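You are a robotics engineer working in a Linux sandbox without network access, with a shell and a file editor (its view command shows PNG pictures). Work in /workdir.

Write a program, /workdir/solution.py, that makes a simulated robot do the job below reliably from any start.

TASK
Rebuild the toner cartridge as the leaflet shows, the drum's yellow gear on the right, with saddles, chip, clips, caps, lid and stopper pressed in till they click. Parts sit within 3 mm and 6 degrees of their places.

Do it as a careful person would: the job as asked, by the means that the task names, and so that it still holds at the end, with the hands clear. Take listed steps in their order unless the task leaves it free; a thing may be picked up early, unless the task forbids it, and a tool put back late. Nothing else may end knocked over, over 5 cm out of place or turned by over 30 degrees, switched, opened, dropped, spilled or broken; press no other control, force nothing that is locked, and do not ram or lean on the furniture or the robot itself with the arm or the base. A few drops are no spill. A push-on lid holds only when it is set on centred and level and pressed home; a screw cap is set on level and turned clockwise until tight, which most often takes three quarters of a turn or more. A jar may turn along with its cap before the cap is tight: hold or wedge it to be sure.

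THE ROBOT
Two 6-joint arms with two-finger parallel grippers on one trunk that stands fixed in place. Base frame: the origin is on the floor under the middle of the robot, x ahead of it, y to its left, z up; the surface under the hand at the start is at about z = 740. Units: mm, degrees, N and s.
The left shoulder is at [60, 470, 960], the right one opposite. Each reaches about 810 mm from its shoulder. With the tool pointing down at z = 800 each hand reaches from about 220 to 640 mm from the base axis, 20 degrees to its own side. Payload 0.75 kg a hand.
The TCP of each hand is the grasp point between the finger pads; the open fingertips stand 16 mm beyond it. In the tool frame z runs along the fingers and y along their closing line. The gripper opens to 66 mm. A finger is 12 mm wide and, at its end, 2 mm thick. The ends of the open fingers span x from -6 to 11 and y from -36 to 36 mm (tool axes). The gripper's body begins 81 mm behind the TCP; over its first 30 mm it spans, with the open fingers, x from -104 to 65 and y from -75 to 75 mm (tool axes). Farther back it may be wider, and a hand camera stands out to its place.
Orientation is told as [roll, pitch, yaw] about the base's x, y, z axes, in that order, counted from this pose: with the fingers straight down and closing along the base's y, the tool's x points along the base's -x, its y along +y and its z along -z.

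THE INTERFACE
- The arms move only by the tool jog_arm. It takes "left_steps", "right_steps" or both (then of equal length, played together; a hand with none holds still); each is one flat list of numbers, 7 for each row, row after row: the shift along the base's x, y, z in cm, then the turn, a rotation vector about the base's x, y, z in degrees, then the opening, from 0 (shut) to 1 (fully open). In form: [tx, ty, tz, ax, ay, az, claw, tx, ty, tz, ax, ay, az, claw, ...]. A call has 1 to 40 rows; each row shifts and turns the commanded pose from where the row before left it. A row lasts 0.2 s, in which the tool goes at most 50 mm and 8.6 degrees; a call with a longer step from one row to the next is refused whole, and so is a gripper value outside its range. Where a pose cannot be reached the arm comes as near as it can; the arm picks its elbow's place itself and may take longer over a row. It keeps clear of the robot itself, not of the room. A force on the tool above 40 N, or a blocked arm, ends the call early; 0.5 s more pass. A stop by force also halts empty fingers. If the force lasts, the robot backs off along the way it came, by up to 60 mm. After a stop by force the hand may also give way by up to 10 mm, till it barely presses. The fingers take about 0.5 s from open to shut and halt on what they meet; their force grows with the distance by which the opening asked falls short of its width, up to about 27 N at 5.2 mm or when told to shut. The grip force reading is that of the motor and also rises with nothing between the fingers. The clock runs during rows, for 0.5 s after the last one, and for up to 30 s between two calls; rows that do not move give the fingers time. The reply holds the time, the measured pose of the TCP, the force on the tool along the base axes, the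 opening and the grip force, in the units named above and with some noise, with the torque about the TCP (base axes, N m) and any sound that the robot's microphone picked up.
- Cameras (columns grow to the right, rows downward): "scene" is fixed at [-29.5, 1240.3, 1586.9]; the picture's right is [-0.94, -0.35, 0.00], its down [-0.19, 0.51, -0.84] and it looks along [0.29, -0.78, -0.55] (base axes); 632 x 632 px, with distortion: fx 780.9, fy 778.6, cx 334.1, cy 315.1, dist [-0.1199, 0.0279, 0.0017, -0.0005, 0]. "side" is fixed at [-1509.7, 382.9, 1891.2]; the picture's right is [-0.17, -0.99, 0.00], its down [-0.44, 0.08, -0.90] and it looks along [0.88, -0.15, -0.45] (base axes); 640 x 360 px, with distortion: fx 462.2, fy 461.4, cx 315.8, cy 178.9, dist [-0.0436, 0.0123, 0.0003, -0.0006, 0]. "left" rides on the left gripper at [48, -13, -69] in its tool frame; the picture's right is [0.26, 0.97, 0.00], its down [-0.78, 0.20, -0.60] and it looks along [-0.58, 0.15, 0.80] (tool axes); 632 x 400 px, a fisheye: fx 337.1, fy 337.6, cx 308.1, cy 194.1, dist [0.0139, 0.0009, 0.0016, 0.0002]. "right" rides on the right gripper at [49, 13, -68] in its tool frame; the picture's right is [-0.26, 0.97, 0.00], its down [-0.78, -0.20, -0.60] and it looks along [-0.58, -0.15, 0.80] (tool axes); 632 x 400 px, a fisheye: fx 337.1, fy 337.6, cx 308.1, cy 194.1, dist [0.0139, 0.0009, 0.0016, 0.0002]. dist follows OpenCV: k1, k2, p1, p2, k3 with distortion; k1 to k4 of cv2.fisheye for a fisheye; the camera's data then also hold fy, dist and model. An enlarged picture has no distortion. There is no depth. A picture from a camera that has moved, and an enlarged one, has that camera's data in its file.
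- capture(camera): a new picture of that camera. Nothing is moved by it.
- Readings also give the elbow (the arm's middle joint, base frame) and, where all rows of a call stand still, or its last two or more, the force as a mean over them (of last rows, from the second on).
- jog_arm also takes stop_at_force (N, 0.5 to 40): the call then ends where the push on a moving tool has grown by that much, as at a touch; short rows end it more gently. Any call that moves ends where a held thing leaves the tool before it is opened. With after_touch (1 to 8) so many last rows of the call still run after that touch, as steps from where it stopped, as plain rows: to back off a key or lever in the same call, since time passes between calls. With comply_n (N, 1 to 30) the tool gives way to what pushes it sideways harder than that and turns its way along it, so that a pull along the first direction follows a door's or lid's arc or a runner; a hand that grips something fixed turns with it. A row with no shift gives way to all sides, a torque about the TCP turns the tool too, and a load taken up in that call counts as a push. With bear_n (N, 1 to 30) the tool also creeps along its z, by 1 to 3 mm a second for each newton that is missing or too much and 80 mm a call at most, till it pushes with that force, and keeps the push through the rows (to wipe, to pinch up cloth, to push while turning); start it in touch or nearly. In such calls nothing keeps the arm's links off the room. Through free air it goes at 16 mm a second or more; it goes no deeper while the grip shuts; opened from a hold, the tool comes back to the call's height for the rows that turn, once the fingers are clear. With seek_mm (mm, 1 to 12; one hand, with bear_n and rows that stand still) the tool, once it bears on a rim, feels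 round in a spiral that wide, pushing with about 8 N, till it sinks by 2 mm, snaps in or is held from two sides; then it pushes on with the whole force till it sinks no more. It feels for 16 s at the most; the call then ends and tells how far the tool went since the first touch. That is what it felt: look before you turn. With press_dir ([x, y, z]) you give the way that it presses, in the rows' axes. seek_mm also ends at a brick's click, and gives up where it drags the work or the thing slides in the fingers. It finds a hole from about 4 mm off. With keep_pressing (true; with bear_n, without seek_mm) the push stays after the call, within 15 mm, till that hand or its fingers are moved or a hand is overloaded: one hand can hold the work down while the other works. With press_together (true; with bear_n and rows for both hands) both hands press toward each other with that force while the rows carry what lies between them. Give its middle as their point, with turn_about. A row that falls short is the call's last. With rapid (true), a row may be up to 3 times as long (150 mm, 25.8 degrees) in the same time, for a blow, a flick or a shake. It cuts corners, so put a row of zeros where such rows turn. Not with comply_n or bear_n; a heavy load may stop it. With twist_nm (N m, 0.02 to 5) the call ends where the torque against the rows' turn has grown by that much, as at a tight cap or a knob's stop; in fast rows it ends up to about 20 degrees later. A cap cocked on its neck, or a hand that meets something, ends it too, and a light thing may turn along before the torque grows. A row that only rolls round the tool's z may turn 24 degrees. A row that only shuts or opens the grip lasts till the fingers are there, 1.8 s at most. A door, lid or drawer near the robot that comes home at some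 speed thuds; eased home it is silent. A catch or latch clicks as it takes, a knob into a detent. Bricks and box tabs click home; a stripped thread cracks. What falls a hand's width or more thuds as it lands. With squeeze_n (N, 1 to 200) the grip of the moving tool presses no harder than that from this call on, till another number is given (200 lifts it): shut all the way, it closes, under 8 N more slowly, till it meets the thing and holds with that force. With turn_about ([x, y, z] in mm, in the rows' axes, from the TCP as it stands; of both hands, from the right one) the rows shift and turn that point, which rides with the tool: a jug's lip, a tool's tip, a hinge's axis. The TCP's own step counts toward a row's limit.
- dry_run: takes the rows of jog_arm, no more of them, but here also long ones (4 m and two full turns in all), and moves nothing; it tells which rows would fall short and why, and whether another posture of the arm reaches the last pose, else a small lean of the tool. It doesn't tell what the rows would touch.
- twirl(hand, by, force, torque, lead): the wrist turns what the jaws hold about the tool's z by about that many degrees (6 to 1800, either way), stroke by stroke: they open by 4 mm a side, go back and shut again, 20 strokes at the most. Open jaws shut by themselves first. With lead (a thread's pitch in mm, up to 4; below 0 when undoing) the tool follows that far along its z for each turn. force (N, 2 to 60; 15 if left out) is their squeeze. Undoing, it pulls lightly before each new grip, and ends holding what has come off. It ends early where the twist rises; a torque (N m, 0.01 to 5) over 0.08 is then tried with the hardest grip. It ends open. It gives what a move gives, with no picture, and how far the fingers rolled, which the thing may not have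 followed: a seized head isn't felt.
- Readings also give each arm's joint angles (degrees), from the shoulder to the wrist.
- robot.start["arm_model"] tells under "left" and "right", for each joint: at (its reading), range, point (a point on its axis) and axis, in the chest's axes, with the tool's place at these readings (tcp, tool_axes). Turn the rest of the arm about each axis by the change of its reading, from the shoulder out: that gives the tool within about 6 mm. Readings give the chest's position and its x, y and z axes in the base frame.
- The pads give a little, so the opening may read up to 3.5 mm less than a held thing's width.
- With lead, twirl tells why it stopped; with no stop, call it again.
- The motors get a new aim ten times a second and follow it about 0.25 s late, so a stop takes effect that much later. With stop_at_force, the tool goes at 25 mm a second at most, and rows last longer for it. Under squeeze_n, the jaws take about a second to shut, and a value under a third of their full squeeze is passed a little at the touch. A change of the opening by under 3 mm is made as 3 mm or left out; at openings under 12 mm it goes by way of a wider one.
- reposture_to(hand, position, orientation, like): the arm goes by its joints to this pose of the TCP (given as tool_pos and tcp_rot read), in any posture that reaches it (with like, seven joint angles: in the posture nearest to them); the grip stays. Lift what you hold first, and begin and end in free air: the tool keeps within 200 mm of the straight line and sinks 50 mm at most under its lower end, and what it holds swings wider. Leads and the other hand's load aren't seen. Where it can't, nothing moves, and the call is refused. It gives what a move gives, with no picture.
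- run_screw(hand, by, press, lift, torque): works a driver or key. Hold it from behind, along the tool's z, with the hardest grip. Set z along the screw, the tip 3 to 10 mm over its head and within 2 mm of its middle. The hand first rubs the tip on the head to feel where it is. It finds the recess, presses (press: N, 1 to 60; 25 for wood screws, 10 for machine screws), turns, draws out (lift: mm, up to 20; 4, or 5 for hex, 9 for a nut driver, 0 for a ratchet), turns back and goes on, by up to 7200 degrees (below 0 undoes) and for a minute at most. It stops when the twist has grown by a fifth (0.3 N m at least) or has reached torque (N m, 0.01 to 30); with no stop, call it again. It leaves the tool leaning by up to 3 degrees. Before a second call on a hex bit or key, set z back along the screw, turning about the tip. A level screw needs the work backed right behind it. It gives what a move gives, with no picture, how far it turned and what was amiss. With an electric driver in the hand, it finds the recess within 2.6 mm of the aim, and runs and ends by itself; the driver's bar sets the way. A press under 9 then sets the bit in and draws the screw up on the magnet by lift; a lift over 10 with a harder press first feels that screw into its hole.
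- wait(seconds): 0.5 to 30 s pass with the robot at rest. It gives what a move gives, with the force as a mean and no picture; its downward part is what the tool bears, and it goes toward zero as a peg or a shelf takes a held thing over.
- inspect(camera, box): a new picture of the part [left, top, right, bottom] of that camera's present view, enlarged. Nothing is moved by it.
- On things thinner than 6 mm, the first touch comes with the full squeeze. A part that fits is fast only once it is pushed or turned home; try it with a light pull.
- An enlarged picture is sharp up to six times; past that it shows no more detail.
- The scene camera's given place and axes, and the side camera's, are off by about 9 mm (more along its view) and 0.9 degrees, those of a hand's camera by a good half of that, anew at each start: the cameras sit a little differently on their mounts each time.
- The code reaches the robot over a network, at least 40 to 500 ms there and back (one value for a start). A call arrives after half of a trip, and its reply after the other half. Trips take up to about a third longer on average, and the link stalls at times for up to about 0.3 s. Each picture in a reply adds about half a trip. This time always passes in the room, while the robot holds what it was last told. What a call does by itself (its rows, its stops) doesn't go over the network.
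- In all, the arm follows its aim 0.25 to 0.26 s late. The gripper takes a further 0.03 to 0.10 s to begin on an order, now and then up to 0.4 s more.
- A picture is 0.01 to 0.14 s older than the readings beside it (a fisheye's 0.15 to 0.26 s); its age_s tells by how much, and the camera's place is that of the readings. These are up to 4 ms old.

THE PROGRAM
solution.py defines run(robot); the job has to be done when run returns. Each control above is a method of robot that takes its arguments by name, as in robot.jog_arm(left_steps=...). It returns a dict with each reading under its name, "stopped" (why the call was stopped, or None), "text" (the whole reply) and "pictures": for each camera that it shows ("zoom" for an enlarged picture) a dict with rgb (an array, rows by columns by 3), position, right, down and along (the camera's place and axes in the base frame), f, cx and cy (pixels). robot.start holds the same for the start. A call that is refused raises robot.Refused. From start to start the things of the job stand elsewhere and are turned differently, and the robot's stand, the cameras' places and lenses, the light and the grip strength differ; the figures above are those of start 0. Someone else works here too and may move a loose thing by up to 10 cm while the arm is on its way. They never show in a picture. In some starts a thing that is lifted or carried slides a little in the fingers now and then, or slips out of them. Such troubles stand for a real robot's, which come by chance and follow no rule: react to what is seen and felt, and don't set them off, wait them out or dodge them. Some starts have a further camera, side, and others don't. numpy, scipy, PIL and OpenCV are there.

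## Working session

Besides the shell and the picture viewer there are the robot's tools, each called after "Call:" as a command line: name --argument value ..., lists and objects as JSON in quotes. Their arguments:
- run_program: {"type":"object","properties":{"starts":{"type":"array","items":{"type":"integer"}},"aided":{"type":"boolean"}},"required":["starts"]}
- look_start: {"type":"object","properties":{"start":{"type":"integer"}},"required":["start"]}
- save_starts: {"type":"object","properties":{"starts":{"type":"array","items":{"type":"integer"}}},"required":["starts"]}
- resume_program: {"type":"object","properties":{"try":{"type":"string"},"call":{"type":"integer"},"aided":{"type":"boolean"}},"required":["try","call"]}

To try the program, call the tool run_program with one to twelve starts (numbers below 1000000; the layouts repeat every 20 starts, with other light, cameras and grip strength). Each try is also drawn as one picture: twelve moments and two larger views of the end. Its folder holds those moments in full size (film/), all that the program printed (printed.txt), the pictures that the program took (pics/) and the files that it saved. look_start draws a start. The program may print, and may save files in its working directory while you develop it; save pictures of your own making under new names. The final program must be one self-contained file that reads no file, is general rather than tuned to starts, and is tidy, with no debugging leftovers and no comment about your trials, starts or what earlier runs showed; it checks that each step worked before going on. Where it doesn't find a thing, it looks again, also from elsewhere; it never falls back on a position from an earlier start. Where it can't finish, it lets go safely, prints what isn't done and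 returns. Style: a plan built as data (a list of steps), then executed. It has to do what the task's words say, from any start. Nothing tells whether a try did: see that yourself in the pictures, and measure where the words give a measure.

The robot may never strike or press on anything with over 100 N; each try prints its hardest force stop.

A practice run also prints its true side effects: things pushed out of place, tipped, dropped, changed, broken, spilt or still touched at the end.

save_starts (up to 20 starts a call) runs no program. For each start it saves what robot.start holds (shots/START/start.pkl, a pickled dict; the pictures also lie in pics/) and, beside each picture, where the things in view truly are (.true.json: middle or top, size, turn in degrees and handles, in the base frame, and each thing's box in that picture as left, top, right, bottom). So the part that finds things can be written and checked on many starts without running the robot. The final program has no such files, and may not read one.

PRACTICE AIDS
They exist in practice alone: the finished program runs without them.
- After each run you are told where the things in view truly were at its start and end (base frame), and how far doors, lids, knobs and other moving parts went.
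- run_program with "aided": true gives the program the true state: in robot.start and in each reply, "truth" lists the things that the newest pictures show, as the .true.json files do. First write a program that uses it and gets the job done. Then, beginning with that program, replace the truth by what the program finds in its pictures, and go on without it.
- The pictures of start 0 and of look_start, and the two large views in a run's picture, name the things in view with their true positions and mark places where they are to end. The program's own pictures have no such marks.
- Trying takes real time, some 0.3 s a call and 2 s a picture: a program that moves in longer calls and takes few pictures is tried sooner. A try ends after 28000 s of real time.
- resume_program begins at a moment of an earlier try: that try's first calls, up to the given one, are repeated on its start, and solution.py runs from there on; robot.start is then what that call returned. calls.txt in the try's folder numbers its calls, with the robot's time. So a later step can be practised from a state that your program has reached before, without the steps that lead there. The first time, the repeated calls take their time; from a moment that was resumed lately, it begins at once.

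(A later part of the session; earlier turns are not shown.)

```bash
cd /workdir; cat dev/src/80_hands*
```

```text
# ---------------------------------------------------------------- taking, leaving and fitting

TIP = np.array([[3, 0, 14.0]])
STANDING = (4, 4, 0.7, 0.2, 0.2, 1)
# Where beside its seat, as the pictures have it, a part is tried in turn.
TRIES = [(0, 0), (0, 0), (1, 0), (-1, 0), (0, 1), (0, -1)]


class Hands(Planner):
    """The rig, able to move things."""
    under_way = None

    def room(self, part, tool, width):
        """How wide the fingers may open round a part there."""
        around = self.obstacles([part])
        plays = (play for play, margin in ((12, 3), (9, 2.5), (7, 2), (5, 1))
                 if not touches(fingers(shift(Z * margin) @ tool, width + play), around, margin))
        return min(FULL_GAP, width + next(plays, 3.5))

    def has_room(self, arm, tool):
        """Whether the hand, as it holds a part, can be there at a pinch."""
        bodies = [b._replace(margin=b.margin / 2 - 0.5) for b in arm.bodies(arm.solve(tool), arm.gap + 1)]
        return arm.strain(tool) < np.inf and not touches(bodies, self.obstacles([arm.held]))

    def move(self, arm, goal, pace=8.0):
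        arm.follow(arm.line(arm.tool, goal, pace))

    def close_in(self, arm, goal, way):
        """Go on along the way to the goal; returns how far short of it the fingertips stay."""
        def short():
            return (apply(goal, TIP) - apply(arm.tool, TIP))[0] @ way

        arm.advance(way * short())
        for _ in range(2):
            if 1 < short() < 6:
                arm.advance(way * min(short(), 3))
        LOG('    close in', short(), (apply(arm.tool, TIP) - apply(goal, TIP))[0])
        return short()

    def take(self, part, transfer):
        """Close the hand on a part, after a last look at it from just above."""
        arm, grasp, planned = transfer.arm, transfer.grasp, part.pose
        self.park(arm.twin)
        arm.opening, part.sure = self.room(part, planned @ grasp, transfer.width), False
        self.travel(arm, planned @ grasp @ shift(-Z * BACK))
        self.last_look(part, arm)
        goal = part.pose @ grasp
        LOG('  take', part.name, arm.hand, arm.opening, step_between(planned @ grasp, goal))
        arm.approach(goal @ shift(-Z * 20), goal[:3, 2], TIP, 0.9)
        if self.close_in(arm, goal, goal[:3, 2]) > 3:
            arm.relax()
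            raise Trouble('the fingers met something beside the %s' % part.name)
        self.close_on(arm, part, transfer.width)
        LOG('    gripped', arm.gap, transfer.width, step_between(goal, arm.tool))
        arm.held, arm.grasp = part, grasp @ shift((inv(goal) @ arm.tool)[:3, 3] * (1, 0, 1))

    def close_on(self, arm, part, width):
        arm.grip(0)
        if not max(width - 3.5, 0.5) < arm.gap < width + 2:
            self.release(arm, part, max(arm.gap, width))
            raise Trouble('the fingers missed the %s' % part.name)

    def release(self, arm, part, width):
        self.things()
        arm.held = None
        arm.grip(self.room(part, arm.tool, width))
        self.move(arm, arm.tool @ shift(-Z * 15), 4)
        self.move(arm, arm.tool @ shift(Z * (15 - BACK)))

    def in_hand(self, arm, shots):
        """A model of the held part as the shots have it between the fingers, where it may have slid or turned."""
        def slid(pose, xs, zs, tilts):
            return [tool @ moved_about(inv(tool) @ pose, TIP[0], np.array([x, 0, z, 0, tilt, 0])) for x, z, tilt in product(xs, zs, tilts)]

        part, tool = arm.held, arm.tool
        model = Model(part.solid, tool @ inv(arm.grasp), (2.5, 0.7, 1.5, 1.5, 4, 1.5), tool[:3, :3])
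        if part.kind.long:
            pose, found = best_fit(model, slid(model.pose, [0], [0], (-2.5, 2.5)), shots, 3)
            if found < 0.7:
                pose, _ = best_fit(model, [pose, *slid(model.pose, [0], (-3, 0, 3), np.arange(-10, 11, 2.5))], shots, 3)
            pose, found = best_fit(model, [pose @ shift(X * x) for x in (-8, -4, 0, 4, 8)], shots, 3)
        else:
            pose, found = best_fit(model, [], shots, 3)
            if found < 0.7:
                pose, found = best_fit(model, [pose, *slid(model.pose, (-4, 0, 4), (-5, 0, 3), range(-60, 61, 15))], shots, 3)
        pinched = touches(fingers(tool, arm.gap), [Body(part.solid, pose)], 3)
        LOG('    in hand', part.name, found, step_between(inv(tool) @ model.pose @ shift(part.solid.middle), inv(tool) @ pose @ shift(part.solid.middle)), arm.gap, pinched)
        DUMP('hand', [(part.name, shot, model.pose, pose) for shot in shots])
        return model._replace(pose=pose) if found > 0.35 and pinched else model

    def check_grasp(self, arm):
        self.things()
        part = arm.held
        shots = [self.shoot(arm, bounds(part.solid, part.pose, 8))] + (self.close_ups(arm, part) if part.kind.long else [])
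        arm.grasp = inv(self.in_hand(arm, shots).pose) @ arm.tool

    def put_down(self, part, transfer):
        """Leave the held part on the table: as planned, or as it hangs if it is too far askew in the fingers."""
        arm, planned = transfer.arm, transfer.end @ transfer.grasp
        self.travel(arm, shift(Z * LIFT) @ planned)
        self.check_grasp(arm)
        goal = transfer.end @ arm.grasp
        part.sure = self.has_room(arm, goal)
        if not part.sure:
            lowest, due = (apply(pose, part.solid.corners)[:, 2].min() for pose in (planned @ inv(arm.grasp), transfer.end))
            goal = shift(Z * max(due - lowest, 1)) @ planned
        arm.approach(shift(Z * 9) @ goal, -Z, TIP, 3)
        self.close_in(arm, shift(-Z) @ goal, -Z)
        self.release(arm, part, transfer.width)
        part.pose = shift(*(part.middle - apply(transfer.end, part.solid.middle))[:2], 0) @ transfer.end

    def shell_near(self, shot):
        """The shell's pose in a shot that shows some of it, from about where it should be."""
        shell = Model(self.shell.solid, self.shell.pose, STANDING)
        turned = [spun(shell.pose, self.shell.middle, angle) for angle in (-1.5, 0, 1.5)]
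        pose, found = best_fit(shell, slide(shell.solid, turned, shot, 10)[:2], [shot], 2.5)
        if found < 0.68:
            pose, _ = best_fit(shell._replace(pose=pose), shell.pose @ about(Z, 60) @ shift(X * 3) @ inv(about(Z, 60)), [shot], 2.5)
        return pose

    def watch(self, part, eyes, model_of):
        """Look at a part at the shell from these arms, and fit the shell and a model of the part to their shots.
        Sets the shell's pose as the first camera has it; returns the part's pose and the share of its edges found."""
        self.things()
        around = bounds(part.solid, part.pose, 14 if part.kind.long else 36)
        groups = [[self.shoot(eye, around), *self.close_ups(eye, part)] for eye in eyes]
        seen = [self.shell_near(group[0]) for group in groups]
        LOG('    shell', *[step_between(self.shell.pose, pose) for pose in seen])
        DUMP('shell', [('shell', group[0], self.shell.pose, pose) for group, pose in zip(groups, seen)])
        for group, pose in zip(groups, seen):
            for shot in group:
                shot.camera = seen[0] @ inv(pose) @ shot.camera
        shots = sum(groups, [])
        model = model_of(shots if part.kind.long else [group[-1] for group in groups])
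        (pose, found), result = fit_all([Model(self.shell.solid, seen[0], STANDING), model], shots, 2, loose=True)
        LOG('    joint', found, result[1], step_between(self.shell.pose, pose))
        if found < 0.4:
            raise Trouble('the shell is not where it was')
        self.shell.pose = pose
        return result

    def watch_held(self, arm, eyes):
        pose, found = self.watch(arm.held, eyes, partial(self.in_hand, arm))
        if found < 0.35:
            raise Trouble('the %s cannot be made out in the hand' % arm.held.name)
        arm.grasp = inv(pose) @ arm.tool

    def observer(self, arm, part):
        """Bring the other arm's camera to watch the part from another side, both ends of a long one; a list of that arm, if it can."""
        self.things()
        across = np.eye(3) - part.kind.long * np.outer(part.pose[:3, 0], part.pose[:3, 0])
        own = unit((part.middle - (arm.tool @ arm.mount)[:3, 3]) @ across)

        def alike(other, poses):
            return 2 * (unit((part.middle - (poses @ other.mount)[:, :3, 3]) @ across) @ own) ** 2

        if part.kind.long:
            ends = np.concatenate([grid_over(end, 18, 18) for end in apply(part.pose, part.ends)])
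            other = self.face([arm.twin], ends, (260, 320), (15, 30, 45), [part, self.shell], alike, 1)
        else:
            other = self.face([arm.twin], apply(part.pose, thinned(part.solid.skin, 24)), (170, 230, 290), (15, 30, 45, 58), [part], alike, 0.8)
        LOG('    observer', other is not None, other and self.share_seen(other, other.tool, 66, ends, [part, self.shell]) if part.kind.long else '', alike(other, other.tool[None]) if other else '')
        return [other] if other else []

    def insert(self, part, transfer):
        """Bring the held part to its seat, press it home if it is one that clicks, and let go."""
        arm, seat = transfer.arm, shift(-Z * part.drop) @ inv(self.place) @ transfer.end
        sunk = (1.5, 1.5, min(part.entry - 2.5, 4)) if part.push else (np.inf, np.inf, (part.entry + part.drop) / 2)
        self.shell.sure = False

        def above(height, aside=(0, 0)):
            return self.shell.pose @ shift(*aside, height) @ seat @ arm.grasp

        def miss():
            return apply(inv(self.shell.pose) @ arm.tool @ inv(arm.grasp), part.ends) - apply(seat, part.ends)

        def check_room():
            if not self.has_room(arm, above(1 if part.push else part.drop + 4)):
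                raise Trouble('the %s sits askew in the fingers' % part.name)

        self.travel(arm, above(LIFT + part.drop))
        try:
            self.watch_held(arm, [arm])
        except Trouble:
            self.watch_held(arm, [arm] + self.observer(arm, part))
        check_room()
        self.move(arm, above(part.entry + 11), 6)
        eyes = [arm] + self.observer(arm, part)
        for aside in TRIES:
            self.watch_held(arm, eyes)
            check_room()
            arm.approach(above(part.entry + 3.5, aside), -Z, apply(inv(arm.grasp), part.ends), 0.8 if part.kind.long else 0.6)
            lead = arm.aim - arm.angles
            arm.advance(-Z * (miss()[:, 2].mean() - (part.entry - 3 if part.push else part.drop - 0.5)))
            LOG('  down', aside, miss().ravel())
            if part.push:
                self.press(arm, part, lead, lambda: miss()[:, 2].max() > 0.75 * part.entry)
                LOG('  pressed', self.latched(part), miss().ravel())
            elif miss()[:, 2].mean() > part.drop + 1:
                arm.advance(-Z * min(miss()[:, 2].mean() - part.drop, 4))
            arm.relax()
            if part.push and self.latched(part):
                self.shell.pose = self.shell.pose @ shift(*miss().mean(0)[:2], 0)
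                break
            self.watch_held(arm, eyes)
            LOG('  rests', miss().ravel())
            if (np.abs(miss()) < sunk).all():
                break
            self.move(arm, shift(Z * (part.entry + 11 - miss()[:, 2].min())) @ arm.tool, 4)
        else:
            raise Trouble('the %s does not go into its place' % part.name)
        self.release(arm, part, transfer.width)
        if not part.push and not self.seated(part, eyes) and not self.seated(part, self.onlookers(part)):
            raise Trouble('the %s has not sunk into its seat' % part.name)
        self.mark(part, True)

    def onlookers(self, part):
        """Bring both cameras to where they see a part in the shell from above; a list of the arms that got there."""
        self.withdraw()
        arm = self.find_shell()
        return [arm] + self.observer(arm, part)

    def seated(self, part, eyes):
        """Whether a part that was only laid in has sunk into its seat at both ends."""
        seat, middle = part.seat, apply(part.seat, part.solid.middle)

        def lying(shots):
            model = Model(part.solid, self.shell.pose @ seat, (2, 2, 2, 3, 3, 3))
            raised = [self.shell.pose @ moved_about(seat, middle, np.r_[0, 0, (a + b) / 2, 0, np.degrees((a - b) / 250), 0])
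                      for a, b in product((0, part.entry / 2, part.entry), repeat=2) if a or b]
            return model._replace(pose=best_fit(model, raised, shots, 3)[0])

        part.pose = self.shell.pose @ seat
        part.pose, found = self.watch(part, eyes, lying)
        miss = apply(inv(self.shell.pose) @ part.pose, part.ends) - apply(seat, part.ends)
        LOG('  seated', found, miss.ravel())
        part.sure = found > 0.5
        return part.sure and np.abs(miss[:, :2]).max() < 3 and miss[:, 2].max() < 3

    def mark(self, part, fitted):
        """A part that is fitted counts as a piece of the shell."""
        part.fitted = fitted
        self.shell.solid = Solid(SHAPES['shell'] + [p._replace(a=apply(other.seat, p.a), b=apply(other.seat, p.b))
                                                    for other in self.parts if other.fitted for p in other.solid.pieces], 1.5)

    def press(self, arm, part, lead, blocked=lambda: False):
        """Push a part straight down, ever harder till it clicks, unless it is blocked above its guide."""
        contact = arm.tool
        for force in range(4, part.push + 1, 4):
            felt = np.linalg.norm(arm.reply[arm.hand + '_contact_force'])
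            if self.latched(part) or felt > 34 or force > 8 and blocked():
                break
            self.things()
            level = shift(Z * (arm.tool - contact)[2, 3]) @ contact
            arm.command([arm.solve(level) + lead + arm.yielding(part.middle, -Z * force)] * 3)
            LOG('    press', force, (apply(arm.tool, TIP) - apply(contact, TIP))[0], np.array(arm.reply[arm.hand + '_contact_force']), arm.gap)

    def push_home(self, part):
        """Press on a part that stands in its place with the shut fingertips of the hand that reaches it best."""
        def tool(hold, height):
            return self.shell.pose @ part.seat @ part.button @ shift(Z * height) @ hold @ shift(-3, 0, -16)

        holds = [(arm, lean, yaw @ turn(np.r_[lean, 0]) @ DOWN) for arm in self.arms for yaw in about(Z, 90)
                 for lean in np.array([(0, 0), (10, 0), (-10, 0), (0, 10), (0, -10), (20, 0), (-20, 0)])]
        for arm, _, hold in sorted(holds, key=lambda h: h[0].strain(tool(h[2], 0)) + np.abs(h[1]).sum() / 20):
            if (arm.strain(tool(hold, 0)) < np.inf and not cramped(arm, tool(hold, -25), 0)
                    and not touches(arm.bodies(arm.solve(tool(hold, 7)), 0), self.obstacles(), 1)):
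                self.park(arm.twin)
                arm.opening, part.pose = 0, self.shell.pose @ part.seat
                self.travel(arm, tool(hold, LIFT))
                self.shell.pose = self.shell_near(self.shoot(arm, bounds(part.solid, part.pose, 36)))
                arm.approach(tool(hold, 10), -Z, TIP, 0.8)
                lead = arm.aim - arm.angles
                arm.advance(-Z * 9)
                self.press(arm, part, lead)
                LOG('  pushed home', part.name, self.latched(), (inv(tool(hold, 0)) @ arm.tool)[:3, 3])
                self.move(arm, tool(hold, LIFT), 6)
                return

    def secure(self, part):
        """Press this part and then its neighbours till all have clicked."""
        clicking = [other for other in self.parts if other.fitted and other.push]
        nearest = sorted(clicking, key=lambda other: np.linalg.norm(other.seat - part.seat))[:3]
        for other in nearest:
            self.push_home(other)
            if self.latched():
                return
        self.mark(nearest[0], False)
        raise Trouble('the %s does not click home' % nearest[0].name)

    def convey(self, part, transfer):
        """Lift a thing and leave it in its seat or on the table."""
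        self.under_way = part, transfer
        self.take(part, transfer)
        self.move(transfer.arm, shift(Z * LIFT) @ transfer.arm.tool, 6)
        self.check_grasp(transfer.arm)
        (self.insert if transfer.final else self.put_down)(part, transfer)
        self.under_way = None

    def drag(self, part, transfer):
        """Slide a thing over the table."""
        self.under_way = part, transfer
        self.take(part, transfer)
        self.move(transfer.arm, transfer.end @ transfer.grasp, 6)
        self.release(transfer.arm, part, transfer.width)
        self.under_way = None

    def rake(self, part):
        """Draw a long flat part that is hard to get at toward the robot with the shut fingertips; whether that was done."""
        around = self.obstacles([part])
        if not part.kind.long or part.kind.rolls or Stand(self.arms, part.kind, part.pose, around).easiest() < 4:
            return False
        way = -np.sign(part.pose[0, 1]) * part.pose[:3, 1]
        behind = (part.middle - way * (part.solid.high[1] + 20))[:2]
        for length, lean, yaw, arm in product((70, 40), (20, 30, 40), TWICE, self.arms):
            hold = turn(np.cross(Z, way) * lean) @ turn(Z * heading(way)) @ yaw @ DOWN @ shift(-3, 0, -16)
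            start = shift(*behind, TABLE + 2 + lean / 12) @ hold
            stroke = np.array([shift(way * far + Z * high) @ start for far, high in ((0, LIFT), (0, 0), (length + 12, 0), (length, LIFT))])
            drawn = shift(way * length) @ part.pose
            if (arm.strain(stroke).max() < np.inf and self.clear(arm, list(arm.solve(stroke)), 1, around, 0)
                    and not touches([Body(part.solid, drawn)], self.things([part]) + self.background, 10)):
                LOG('rake', part.name, length, lean, arm.hand)
                self.park(arm.twin)
                arm.opening, part.sure = 0, False
                self.travel(arm, stroke[3])
                self.move(arm, stroke[0])
                arm.approach(shift(Z * 12) @ start, -Z, TIP, 3)
                self.close_in(arm, start, -Z)
                arm.follow(arm.line(start, stroke[2], 4), trust=0)
                LOG('  raked', step_between(stroke[2], arm.tool))
                self.move(arm, stroke[3])
                part.pose = drawn
                return True
        return False

    def bring_shell(self, place, kind, means):
        """Take the shell to a place by these means, if a hand can."""
        shell, around = self.shell, self.obstacles([self.shell])
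        start, end = (Stand(self.arms, kind, pose, around + [Body(shell.solid, pose)]) for pose in (shell.pose, place))
        start.shun(shell.failed)
        cost, chain = cheapest_chain(start, [], end, True)
        LOG('bring shell', cost, shell.pose[:3, 3], place[:3, 3])
        if chain:
            means(shell, self.transfer_of(kind, chain)._replace(final=False))
            self.find_shell()

    def position_shell(self):
        """Have the shell at its workplace, after clearing its way."""
        self.place = self.workplace()
        if self.place is not self.shell.pose:
            for part in self.parts:
                if not part.fitted and touches([part.body], self.track(self.place), 10):
                    self.convey(part, self.next_transfer(part, direct=False))
            stopover = self.stopover(self.place)
            self.bring_shell(stopover, self.shell.kind, self.drag)
            if stopover is not self.place:
                self.bring_shell(self.place, HANGING_SHELL, self.convey)
            self.place = self.shell.pose

    def install(self, part):
        """Bring a part into its seat, by way of the table if it has to be taken anew, and see that all stays there."""
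        for _ in range(8):
            self.catch_up()
            missing = [other for other in self.parts[:self.parts.index(part) + 1] if not other.fitted]
            if not self.latched():
                self.secure(part)
            elif missing:
                self.position_shell()
                if not self.rake(missing[0]):
                    self.convey(missing[0], self.next_transfer(missing[0]))
            else:
                return
        raise Trouble('the %s does not come to lie as it should' % part.name)

    def recover(self):
        """After trouble: put back what is still held, and draw the hands up from the table."""
        part, transfer = self.under_way or (None, None)
        if part and part.push and self.latched(part):
            self.mark(part, True)
        for arm in self.arms:
            arm.grip(arm.opening)
            if arm.held and (arm.gap < 0.5 or part.fitted or part is self.shell and (arm.tool @ inv(arm.grasp))[2, 3] < TABLE + 5):
                self.release(arm, part, transfer.width)
                part.pose = part.pose if part.fitted else self.settled(part.kind, part.pose)
            if apply(arm.tool, TIP)[0, 2] < TABLE + 110:
                self.move(arm, shift(Z * LIFT) @ arm.tool if arm.held else arm.tool @ shift(-Z * BACK), 6)
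        if part:
            if transfer.arm.held:
                self.put_down(part, transfer._replace(end=transfer.start))
                part.sure = False
            part.failed.append(transfer)
        self.under_way, self.shell.sure = None, False

    def withdraw(self):
        for arm in self.arms:
            self.park(arm)
```

```bash
cd /workdir; cat dev/src/50_vision*
```

```text
# ---------------------------------------------------------------- seeing

# How each paint looks in a light of middling strength.
PAINTS = {
    'table': (208, 186, 152), 'shade': (156, 138, 110), 'floor': (135, 122, 106), 'wood': (197, 160, 114),
    'black': (74, 70, 67), 'white': (255, 248, 235), 'grey': (188, 183, 175), 'blue': (95, 124, 174),
    'green': (90, 135, 92), 'teal': (66, 166, 133), 'yellow': (235, 208, 100), 'amber': (226, 179, 110),
    'orange': (245, 147, 63), 'red': (213, 90, 76), 'brown': (120, 96, 77),
}


def tone(rgb):
    """Brightness, red over green and green over blue, as logarithms."""
    return np.log(rgb + 3).astype('f4') @ np.array([(1 / 3, 1, 0), (1 / 3, -1, 1), (1 / 3, 0, -1)], 'f4')


def exposed(paint, light):
    """How a paint comes out in a picture: what is too bright washes out."""
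    rgb = light * PAINTS[paint]
    return np.minimum(rgb + (255 - rgb) * np.clip(rgb.max(-1, keepdims=True) / 232 - 1.1, 0, 1), 255)


def strictness(paint):
    """The matrix that measures a difference of tone by how much that paint's varies; a sheen makes strong colours pale."""
    rgb = np.array(PAINTS[paint], float)
    sheen = (tone(rgb + 25) - tone(rgb)) * (0, 1, 1)
    return np.linalg.cholesky(inv(np.diag((0.28, 0.07, 0.08)) ** 2 + np.outer(sheen, sheen))).astype('f4')


def lighting(rgb):
    """The light's strength and colour over a picture, judged by the bare table in it."""
    level, cast = rgb[..., 2:] / PAINTS['table'][2], np.ones(3)
    for tolerance in (0.15, 0.08, 0.05):
        bare = (np.abs(tone(rgb) - tone(exposed('table', level * cast)))[..., 1:] < tolerance).all(2) & (level[..., 0] > 0.55)
        plain = bare & (rgb.max(2) < 250)
        if plain.sum() > 60:
            cast = np.median((rgb / level.clip(0.1))[plain], 0) / PAINTS['table']
    usual = np.median(level[bare]) if bare.sum() > 60 else 1.0
    weight, total = (cv2.GaussianBlur(bare * values, (0, 0), 4) for values in (1.0, level[..., 0] - usual))
    return (usual + total / (weight + 0.05))[..., None] * cast


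def pixels(lens, local):
    """Where points given in a camera's frame show in its picture."""
    scale = 1 / np.maximum(local[:, 2], 1e-3)
    if lens.get('model') == 'fisheye':
        radius = np.hypot(local[:, 0], local[:, 1]) + 1e-9
        angle = np.arctan2(radius, local[:, 2])
        scale = angle * np.polyval(np.r_[lens['dist'][::-1], 1], angle ** 2) / radius
    return local[:, :2] * scale[:, None] * [lens['f'], lens.get('fy', lens['f'])] + [lens['cx'], lens['cy']]


class View:
    """A camera at a pose, and the bodies that stand in its view."""

    def __init__(self, lens, camera, screens):
        self.lens, self.camera, self.screens = lens, camera, screens
        self.size = np.array(lens['rgb'].shape[1::-1])

    @property
    def eye(self):
        return self.camera[:3, 3]

    def project(self, points):
        return pixels(self.lens, apply(inv(self.camera), np.atleast_2d(points)))

    def scale(self, point):
        """Pixels to a millimetre at that point."""
        return np.linalg.norm(np.diff(self.project([point, point + self.camera[:3, 0]]), axis=0))

    def sees(self, points, subject=None):
        uv = self.project(points)
        seen = ((uv > 3) & (uv < self.size - 4)).all(1)
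        for solid, pose, margin in self.screens:
            if solid is not subject and seen.any() and in_line(self.eye, points[seen], apply(pose, solid.middle), solid.radius + margin):
                back = inv(pose)
                seen[seen] = ~solid.hides(apply(back, self.eye), apply(back, points[seen]), margin)
        return seen


class Shot(View):
    """A view and its picture."""

    @cached_property
    def image(self):
        return cv2.GaussianBlur(np.sqrt(self.lens['rgb'].astype('f4') / 255 + 0.01), (0, 0), 0.8)

    def edges(self, solid, pose, most):
        """The solid's edge points and directions that this picture should show, in the solid's frame."""
        points, along = solid.outline(apply(inv(pose), self.eye), most)
        seen = self.sees(apply(pose, points), solid)
        return points[seen], along[seen]

    def place(self, points, along, pose):
        """Pixels and normals in the picture of such edge points."""
        uv = self.project(apply(pose, points))
        return uv, unit(self.project(apply(pose, points + 0.05 * along)) - uv) @ [[0, 1], [-1, 0]]

    def offsets(self, uv, normals, reach):
        """How far along each normal the nearest clear edge lies, and how clear it is."""
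        steps = np.arange(-reach - 1, reach + 2)
        profile = 0
        for aside in (-2, 0, 2):
            xy = ((uv + aside * normals @ [[0, 1], [-1, 0]])[:, None] + steps[:, None] * normals[:, None]).astype('f4')
            profile = profile + cv2.remap(self.image, xy, None, cv2.INTER_LINEAR, borderMode=cv2.BORDER_REPLICATE) / 3
        slope = np.linalg.norm(profile[:, 2:] - profile[:, :-2], axis=2)
        before, here, after = slope[:, :-2], slope[:, 1:-1], slope[:, 2:]
        score = (here >= before) * (here > after) * (here > 0.012) * np.sqrt(here) * np.exp(-1.4 * (steps[2:-2] / reach) ** 2)
        best = np.arange(len(uv)), score.argmax(1)
        a, b, c = before[best], here[best], after[best]
        fine = np.clip(0.5 * (a - c) / np.minimum(a - 2 * b + c, -1e-9), -0.5, 0.5)
        return steps[2:-2][best[1]] + fine, (score[best] > 0) * b / (b + 0.036)

    def edge_maps(self, step):
        """Blurred maps, shrunk by step, of the edges that face each of eight directions."""
        small = cv2.GaussianBlur(cv2.resize(self.image, None, fx=1 / step, fy=1 / step, interpolation=cv2.INTER_AREA), (0, 0), 0.6)
        gx, gy = cv2.Sobel(small, -1, 1, 0) / 4, cv2.Sobel(small, -1, 0, 1) / 4
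        maps = []
        for angle in np.arange(8) * np.pi / 8:
            c, s = np.float32(np.cos(angle)), np.float32(np.sin(angle))
            g = np.maximum(np.linalg.norm(c * gx + s * gy, axis=2) - 1.5 * np.linalg.norm(c * gy - s * gx, axis=2), 0)
            maps.append(cv2.GaussianBlur(cv2.dilate(g / (g + 0.06), np.ones((3, 3))), (0, 0), 1.0))
        return np.array(maps)

    @cached_property
    def paints(self):
        """For each paint, how likely it is at each pixel."""
        rgb, size = self.image ** 2 * 255, tuple(self.size)
        light, seen, odds = lighting(cv2.resize(rgb, None, fx=1 / 8, fy=1 / 8, interpolation=cv2.INTER_AREA)), tone(rgb), {}
        for name in PAINTS:
            off = seen - cv2.resize(tone(exposed(name, light)), size)
            off[..., 0] *= name != 'black' or off[..., 0] > 0
            odds[name] = (1 + (off @ strictness(name)) ** 2 @ np.ones(3, 'f4')) ** -4
        total = sum(odds.values())
        odds['steel'] = odds['grey'] + odds['white']
        odds['orange'] += odds['amber']
        return {name: (value / total).astype('f2') for name, value in odds.items()}

    def colour_match(self, solid, pose):
        """How well the picture has the solid's paints where they should be."""
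        eye = apply(inv(pose), self.eye)
        shown = np.flatnonzero((unit(eye - solid.skin) * solid.normals).sum(1) > 0.4)
        shares = []
        for paint in set(solid.paints[shown]) - {None}:
            points = solid.skin[thinned(shown[solid.paints[shown] == paint], 150)]
            points = apply(pose, points[~solid.hides(eye, points)])
            u, v = self.project(points[self.sees(points, solid)]).round().astype(int).T
            shares += [self.paints[paint][v, u].mean(dtype=float)] if len(u) > 3 else []
        return np.mean(shares) if shares else 0.0


def in_line(eye, points, centre, radius):
    rays = points - eye
    share = np.clip(rays @ (centre - eye) / (rays * rays).sum(1), 0, 1)
    return np.linalg.norm(eye + rays * share[:, None] - centre, axis=1).min() < radius


def moved_about(pose, pivot, step):
    return nudge(shift(pivot), step) @ shift(-pivot) @ pose


# A solid at a guessed pose, from which it may differ by about slack (mm and degrees along the axes).
Model = namedtuple('Model', 'solid pose slack axes', defaults=(np.eye(3),))
CAMERA_SLACK = (2, 2, 2, 0.4, 0.4, 0.4)


def edge_terms(shot, points, along, pose, reach, pivots):
    """For edge points of a posed solid: how they move across their edges with a step about each pivot, how far off
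    the picture has them and how clearly, the width and the noise of that search, and their weight."""
    world = apply(pose, points)
    uv, normals = shot.place(points, along, pose)
    scale = shot.scale(world.mean(0))
    noise = 0.5 + 0.1 * scale
    span = int(np.clip(reach * scale, 2 * noise + 2, 30))
    off, clear = shot.offsets(uv, normals, span)
    pull = np.stack([((shot.project(world + 0.01 * e) - uv) * normals).sum(1) * 100 for e in np.eye(3)], 1)
    return ([np.c_[pull, np.radians(np.cross(world - pivot, pull))] for pivot in pivots],
            np.c_[off, clear, np.tile([span / 4, noise, 8 / np.sqrt(len(off))], (len(off), 1))])


def fit_all(models, shots, reach, loose=False):
    """Draw the models' edges onto those in the shots, from up to reach mm off; if loose, the cameras after the first
    may be a little off too. Returns each model's pose and the share of its edges that was found."""
    centre = apply(models[0].pose, models[0].solid.middle)
    starts = [m.pose @ shift(m.solid.middle) for m in models] + [shift(centre)] * len(shots)
    slacks = [m.slack for m in models] + [np.array(CAMERA_SLACK) * (1 if loose and k else 1e-3) for k in range(len(shots))]
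    weigh = block_diag(*[np.kron(np.eye(2), axes.T) / np.asarray(slack, float)[:, None]
                         for axes, slack in zip([m.axes for m in models] + [np.eye(3)] * len(shots), slacks)])
    places, pairs = list(starts), list(product(range(len(models)), range(len(shots))))
    cameras = [len(models) + [tuple(other.eye) for other in shots].index(tuple(shot.eye)) for shot in shots]
    for stage, share in enumerate((1, 0.8, 0.6, 0.4, 0.25, 0.15, 0.1, 0.1)):
        terms = []
        poses = {(m, k): shift(centre) @ inv(places[cameras[k]]) @ places[m] @ shift(-models[m].solid.middle) for m, k in pairs}
        if stage in (0, 4):
            edges = {(m, k): shots[k].edges(models[m].solid, poses[m, k], 900) for m, k in pairs}
        for (m, k), (points, along) in edges.items():
            if len(points) >= 20:
                pulls, rest = edge_terms(shots[k], points, along, poses[m, k], reach * share, [places[m][:3, 3], centre])
                J = np.zeros((len(points), len(places), 6))
                J[:, m], J[:, cameras[k]] = pulls[0], -pulls[1]
                terms.append(np.c_[J.reshape(len(J), -1), rest, np.full(len(J), m)])
        if not terms:
            return [(m.pose, 0.0) for m in models]
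        terms = np.concatenate(terms)
        J, (off, clear, width, noise, weight, owner) = terms[:, :-6], terms[:, -6:].T
        back = weigh @ np.ravel([step_between(place, start) for place, start in zip(places, starts)])
        step = np.zeros(len(back))
        for _ in range(5):
            w = clear * weight / noise ** 2 / (1 + ((off - J @ step) / width) ** 2) / 4
            step = np.linalg.solve((J.T * w) @ J + weigh.T @ weigh, (J.T * w) @ off + weigh.T @ back)
        places = [nudge(place, s) for place, s in zip(places, step.reshape(-1, 6))]
    found = (np.abs(off - J @ step) < noise + 0.2) * np.minimum(2 * clear, 1) * weight
    return [(place @ shift(-model.solid.middle), found[owner == m].sum() / (weight[owner == m].sum() + 1e-9))
            for m, (model, place) in enumerate(zip(models, places))]


def fit(solid, pose, shots, slack, reach):
    return fit_all([Model(solid, pose, slack)], shots, reach)[0]


def distance(solid, a, b):
    """How far apart a solid's corners are, on average, at two poses."""
    return np.linalg.norm(apply(a - b, solid.corners), axis=1).mean()


def best_fit(model, guesses, shots, reach):
    """The best of the fits from the model's own pose and from other guesses: by the share and the number of the edges
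    that were found, by the colours, and by how near it stays to the model's pose."""
    def merit(pose, found):
        shown = sum(len(shot.edges(model.solid, pose, 900)[0]) for shot in shots)
        colours = np.mean([shot.colour_match(model.solid, pose) for shot in shots])
        return found + 0.1 * np.log(shown + 1) + 0.25 * colours - min(0.012 * distance(model.solid, pose, model.pose), 0.08)

    fits = [fit_all([model._replace(pose=pose)], shots, reach)[0] for pose in [model.pose, *guesses]]
    LOG('      fits', np.array([found for _, found in fits]))
    return max(fits, key=lambda result: merit(*result)) if len(fits) > 1 else fits[0]


def slide(solid, guesses, shot, reach, normal=Z):
    """Shift each guessed pose by up to reach mm in a plane to where its edges match best; the best come first."""
    shown, _ = shot.edges(solid, guesses[0], 100)
    scale = min(shot.scale(apply(guesses[0], shown.mean(0) if len(shown) else solid.middle)), 30)
    step = max(2, round(scale * (2.0 if solid.radius > 50 else 0.8)))
    span = int(np.ceil(reach * scale / step))
    maps = shot.edge_maps(step)
    windows = np.lib.stride_tricks.sliding_window_view(
        np.pad(maps, ((0, 0), (span, span), (span, span)), constant_values=0.15), (2 * span + 1,) * 2, (1, 2))
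    results = []
    for pose in guesses:
        points, along = shot.edges(solid, pose, 150 + int(solid.radius))
        if len(points) >= 20:
            uv, normals = shot.place(points, along, pose)
            facing = np.round(np.arctan2(normals[:, 1], normals[:, 0]) / (np.pi / 8)).astype(int) % 8
            u, v = np.minimum(uv // step, np.array(maps.shape[:0:-1]) - 1).astype(int).T
            match = windows[facing, v, u].mean(0)
            wanted = (np.array(np.unravel_index(match.argmax(), match.shape))[::-1] - span) * step
            centre = apply(pose, points.mean(0))
            pull = (shot.project(centre + np.eye(3)) - shot.project(centre)).T
            results.append((match.max(), shift(np.linalg.solve(np.r_[pull, [normal]], np.r_[wanted, 0])) @ pose))
    return [pose for _, pose in sorted(results, key=lambda result: -result[0])]


CELL, CORNER, CELLS = 2.5, np.array([150, -600.0]), (256, 480)


def table_cells(height):
    return np.c_[np.indices(CELLS).reshape(2, -1).T * CELL + CORNER, np.full(np.prod(CELLS), height)]


def chart(shots, height, paints, known=()):
    """The table from above, at a height: how likely each paint is in each cell, the known bodies left out."""
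    cells = table_cells(height)
    sums, weights = np.zeros((len(paints), *CELLS), 'f4'), np.full(CELLS, 1e-6, 'f4')
    for shot in shots:
        free = np.ones(shot.size[::-1], 'f4')
        for solid, pose, _ in known:
            uv = shot.project(apply(pose, solid.probes))
            u, v = uv[((uv >= 0) & (uv < shot.size)).all(1)].astype(int).T
            free[v, u] = 0
        free = cv2.erode(free, np.ones((7, 7)))
        coarse = cells.reshape(*CELLS, 3)[2::4, 2::4]
        seen = shot.sees(coarse.reshape(-1, 3)).reshape(coarse.shape[:2]).astype('u1')
        nearness = (300 / np.linalg.norm(coarse - shot.eye, axis=2)) ** 6
        weight = (cv2.erode(seen, np.ones((3, 3))) * nearness).repeat(4, 0).repeat(4, 1)
        uv = shot.project(cells).reshape(*CELLS, 2).astype('f4')
        sums += np.array([cv2.remap(shot.paints[name] * free, uv, None, cv2.INTER_LINEAR) for name in paints]) * weight
        weights += weight
    return dict(zip(paints, sums / (weights + 0.01)))


def table_edge(shots):
    """The x along which the pictures change most: the table's front edge."""
    xs = np.arange(178, 340, 2.0)
    points = np.array([(x, y, TABLE) for x in xs for y in range(-440, 441, 8)])
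    change, count = 0, 1e-6
    for shot in shots:
        before, behind = (cv2.remap(shot.image, shot.project(points + X * d).reshape(len(xs), -1, 2).astype('f4'), None, cv2.INTER_LINEAR)
                          for d in (-4, 4))
        seen = shot.sees(points).reshape(len(xs), -1)
        change += (seen * np.minimum(np.linalg.norm(before - behind, axis=2), 0.15)).sum(1)
        count += seen.sum(1)
    return xs[np.argmax(change / count)]


def sightings(solid, rest, shots, count, known=(), allowed=True):
    """The poses at which the shots look most like this solid in this rest, with their scores."""
    eye = apply(inv(rest), Z * 1e4)
    top = np.flatnonzero(((solid.normals @ rest[2, :3]) > 0.6) & solid.paints.astype(bool))
    top = top[~solid.hides(eye, solid.skin[top])]
    points, paints = apply(rest, solid.skin[top]), solid.paints[top]
    names, areas = np.unique(paints, return_counts=True)
    samples = [(name, p[:2], share / min(area, 40)) for name, area, share in zip(names, areas, areas ** 0.3 / (areas ** 0.3).sum())
               for p in points[paints == name][np.random.default_rng(0).permutation(area)[:40]]]
    half = np.abs(apply(rest, solid.corners)[:, :2]).max(0) + 9
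    samples += [(names[areas.argmax()], half * (s, k)[::order], -1 / 40)
                for s in np.linspace(-1, 1, 10) for k in (-1, 1) for order in (1, -1)]
    pad = int(np.linalg.norm(half) / CELL) + 2
    maps = {name: np.pad(m, pad) for name, m in chart(shots, points[:, 2].mean() - 2, names, known).items()}
    best, yaws = np.full(CELLS, -1.0, 'f4'), np.zeros(CELLS)
    for yaw in np.arange(0, 360, np.clip(400 / solid.radius, 3, 45)):
        score, R = np.zeros(CELLS, 'f4'), turn(Z * yaw)[:2, :2]
        for name, point, weight in samples:
            i, j = (R @ point / CELL).round().astype(int) + pad
            score += np.float32(weight) * maps[name][i:i + CELLS[0], j:j + CELLS[1]]
        yaws[score > best] = yaw
        best = np.maximum(best, score)
    found, best = [], np.where(allowed, best, -1)
    for _ in range(count):
        i, j = np.unravel_index(best.argmax(), CELLS)
        found.append((best[i, j], shift(*(CORNER + CELL * np.array([i, j])), 0) @ turn(Z * yaws[i, j]) @ rest))
        cv2.circle(best, (int(j), int(i)), int(min(half.max(), 40) / CELL), -1, -1)
    return found
```

```bash
cd /workdir; cat dev/lib.py; cat dev/ed.py; cat dev/mk.sh dev/build.sh dev/tr.sh; ls runs | tail -12
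```

```text
import glob as _g, os as _o
for _f in sorted(_g.glob('/workdir/dev/src/*.py')): exec(compile(open(_f).read(),_f,'exec'))
import json,pickle,glob,time,sys
from PIL import Image, ImageDraw
np.set_printoptions(precision=2,suppress=True,linewidth=170)
def LOG(*a): print(*[round(float(x),2) if isinstance(x,(float,np.floating)) else x for x in a])
def survey_shots(run): return [Shot(l,c,[Body(FINGER,p,m) for p,m in sc]) for l,c,sc in pickle.load(open(f'/workdir/runs/{run}/survey.pkl','rb'))]
def truth(start): return json.load(open(f'/workdir/shots/{start%20}/pics/000_scene.true.json'))['things']
def mosaic(shots,h=742,res=2.0):
    g=np.mgrid[850:150:-res,700:-700:-res]; P=np.c_[g.reshape(2,-1).T,np.full(g[0].size,h)]; acc=0;W=1e-9
    for s in shots:
        w=(s.sees(P)*(300/np.linalg.norm(P-s.eye,axis=1))**16).reshape(g[0].shape)[...,None]
        acc=acc+w*cv2.remap(s.lens['rgb'],s.project(P).reshape(*g[0].shape,2).astype('f4'),None,1); W=W+w
    return (acc/W).astype('u1')
def DUMP(*a): pass
@cache
def solid_named(n):
    if isinstance(n,str): return KINDS[n].solid if n in KINDS else globals()[n]
    P=KINDS['shell'].solid.pieces
    for p in leaflet():
        if len(P)<n: P=P+[q._replace(a=apply(p.seat,q.a),b=apply(p.seat,q.b)) for q in p.solid.pieces]
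    return Solid(P,1.5)
def _rich(o):
    if isinstance(o,dict) and o.get('shot'):
        return Shot({k:(cv2.imdecode(v,1) if k=='rgb' else v) for k,v in o['lens'].items()},o['camera'],[Body(solid_named(n),p,m) for n,p,m in o['screens']])
    return [_rich(x) for x in o] if isinstance(o,list) else o
def dumps(run,tag=None):
    with open(glob.glob(f'/workdir/runs/{run}*')[0]+'/dump.pkl','rb') as f:
        while True:
            try: t,c,o=pickle.load(f)
            except EOFError: return
            if tag is None or t in tag.split('|'): yield t,c,_rich(o)
def draw(shot,items,size=420,gamma=.7,text=''):
    a=((shot.lens['rgb']/255.)**gamma*255).astype('u1'); k=size/a.shape[1]; a=cv2.resize(a,None,fx=k,fy=k,interpolation=cv2.INTER_AREA)
    for n,(S,T) in enumerate(items):
        if T is None: continue
        p,_=shot.edges(S,T,1500)
        if len(p):
            for x,y in (shot.project(apply(T,p))+.5)*k-.5: cv2.circle(a,(int(x*16),int(y*16)),8,[(255,0,0),(0,255,255),(255,0,255)][n%3],-1,cv2.LINE_AA,4)
    cv2.putText(a,text,(3,14),0,.45,(255,0,255)); return np.pad(a,((0,size-a.shape[0]),(0,0),(0,0)))
def sheet(ims,cols=4):
    ims=list(ims)
    while len(ims)%cols: ims.append(ims[0]*0)
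    Image.fromarray(np.concatenate([np.concatenate(ims[k:k+cols],1) for k in range(0,len(ims),cols)])).save('/workdir/dev/m.png')
NAME={'cartridge shell':'shell','toner auger':'auger','imaging drum':'drum','drum wiper':'wiper','drum cover':'cover','white roller saddle':'white saddle','blue roller saddle':'blue saddle','wiper clip':'clip','bearing cap':'cap','counter chip':'chip','hopper lid':'lid','hopper stopper':'stopper'}
def sub(f,a,b):
    f=glob.glob('/workdir/dev/src/'+f+'*')[0]; s=open(f).read(); assert s.count(a)==1,(f,a,s.count(a)); open(f,'w').write(s.replace(a,b))
def surveys():
    for d in sorted(glob.glob('/workdir/runs/*')):
        run=d.split('/')[-1]; st=int(run.split('start')[1])
        if _o.path.exists(d+'/survey.pkl'): yield run,st,survey_shots(run)
        elif _o.path.exists(d+'/dump.pkl') and (run[:3] in('021','023') or run>'035'):
            x=next(dumps(run,'survey'),None)
            if x: yield run,st,x[2]
def true_rest(t):
    k=KINDS[NAME.get(t['name'],t['name'])]; c=t['centre']
    rest=k.rests[0] if k.long or t['tilt']==0 and k.name in('clip','stopper') or t['tilt']==90 else k.rests[1]
    return k,(shift(0,0,16)@rest if k.rolls and c[2]>760 else rest)
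def restore(run,call):
    """offline rig at a saved state; arms follow perfectly and record their paths"""
    g=globals(); keep={k:g[k] for k in('LOG','DUMP')}; exec(open('/workdir/dev/devlog.py').read(),g); g.update(keep)
    class R: start={}
    r,step=RESTORE(Hands,R(),open(glob.glob(f'/workdir/runs/{run}*')[0]+'/state%04d.pkl'%call,'rb').read()); r.paths=[]
    def follow(a,path,hold=False,trust=1): r.paths.append((a,[a.angles]+list(path))); a.reading=path[-1]-a.offset
    for a in r.arms: a.follow=partial(follow,a)
    return r
def clearance(bodies,obst):
    return min(float(o.solid.depth(apply(inv(o.pose)@b.pose,b.solid.probes)).min()) for b in bodies for o in obst)
import glob
def _f(f): return glob.glob('/workdir/dev/src/'+f+'*')[0]
def sub(f,a,b):
    f=_f(f); s=open(f).read(); assert s.count(a)==1,(f,a,s.count(a)); open(f,'w').write(s.replace(a,b))
def redef(f,name,text):
    """replace the def/class called name (with its body) by text"""
    import re
    f=_f(f); L=open(f).read().split('\n'); idx=[i for i,l in enumerate(L) if re.match(r'\s*(def|class) '+name+r'\b',l)]; assert len(idx)==1,(name,idx)
    i=idx[0]; ind=len(L[i])-len(L[i].lstrip()); j=i+1
    while j<len(L) and (not L[j].strip() or len(L[j])-len(L[j].lstrip())>ind): j+=1
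    while not L[j-1].strip(): j-=1
    new=text.strip('\n').split('\n') if text.strip() else []
    open(f,'w').write('\n'.join(L[:i]+new+L[j+(0 if new else 1):]))
#!/bin/bash
# mk.sh LAST [run step]: dev build that ends after step LAST, resumed from the state saved in that run before that step
cd /workdir; python3 - "$@" <<'PY'
import sys,glob,zlib,base64,re
a=sys.argv[1:]; blob=b''
if len(a)>1:
    d=glob.glob('runs/%s*'%a[1])[0]; c=int(re.search(r'\[(\d+)\] STATE %s\n'%a[2],open(d+'/log.txt').read()).group(1)); print('resume',d,'call',c)
    blob=base64.b85encode(zlib.compress(open(d+'/state%04d.pkl'%c,'rb').read()))
open('dev/blob.py','w').write('LAST = %s\nBLOB = %r\n'%(a[0],blob))
PY
dev/build.sh dev/devlog.py dev/blob.py ${MAIN:-dev/t8.py}
#!/bin/bash
# build.sh [extra files]: concatenates the sources into solution.py
cd /workdir; python3 - "$@" <<'PY'
import glob,sys
open('solution.py','w').write('\n\n\n'.join(open(f).read().strip('\n') for f in sorted(glob.glob('dev/src/*.py'))+sys.argv[1:])+'\n')
PY
python3 -m py_compile solution.py && wc -l solution.py; rm -rf __pycache__
#!/bin/bash
for d in /workdir/runs/$1*; do echo "${d##*_start} $(grep -a 'TROUBLE\|CRASH\|pushed home' $d/log.txt | sed 's/TROUBLE //; s/fit the //; s/  */ /g' | cut -c1-${W:-80} | uniq -f1 | tr '\n' '|')"; done
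048_start118
048_start90
049_start103
049_start110
049_start84
049_start86
049_start87
049_start88
049_start89
049_start91
049_start97
049_start99
```

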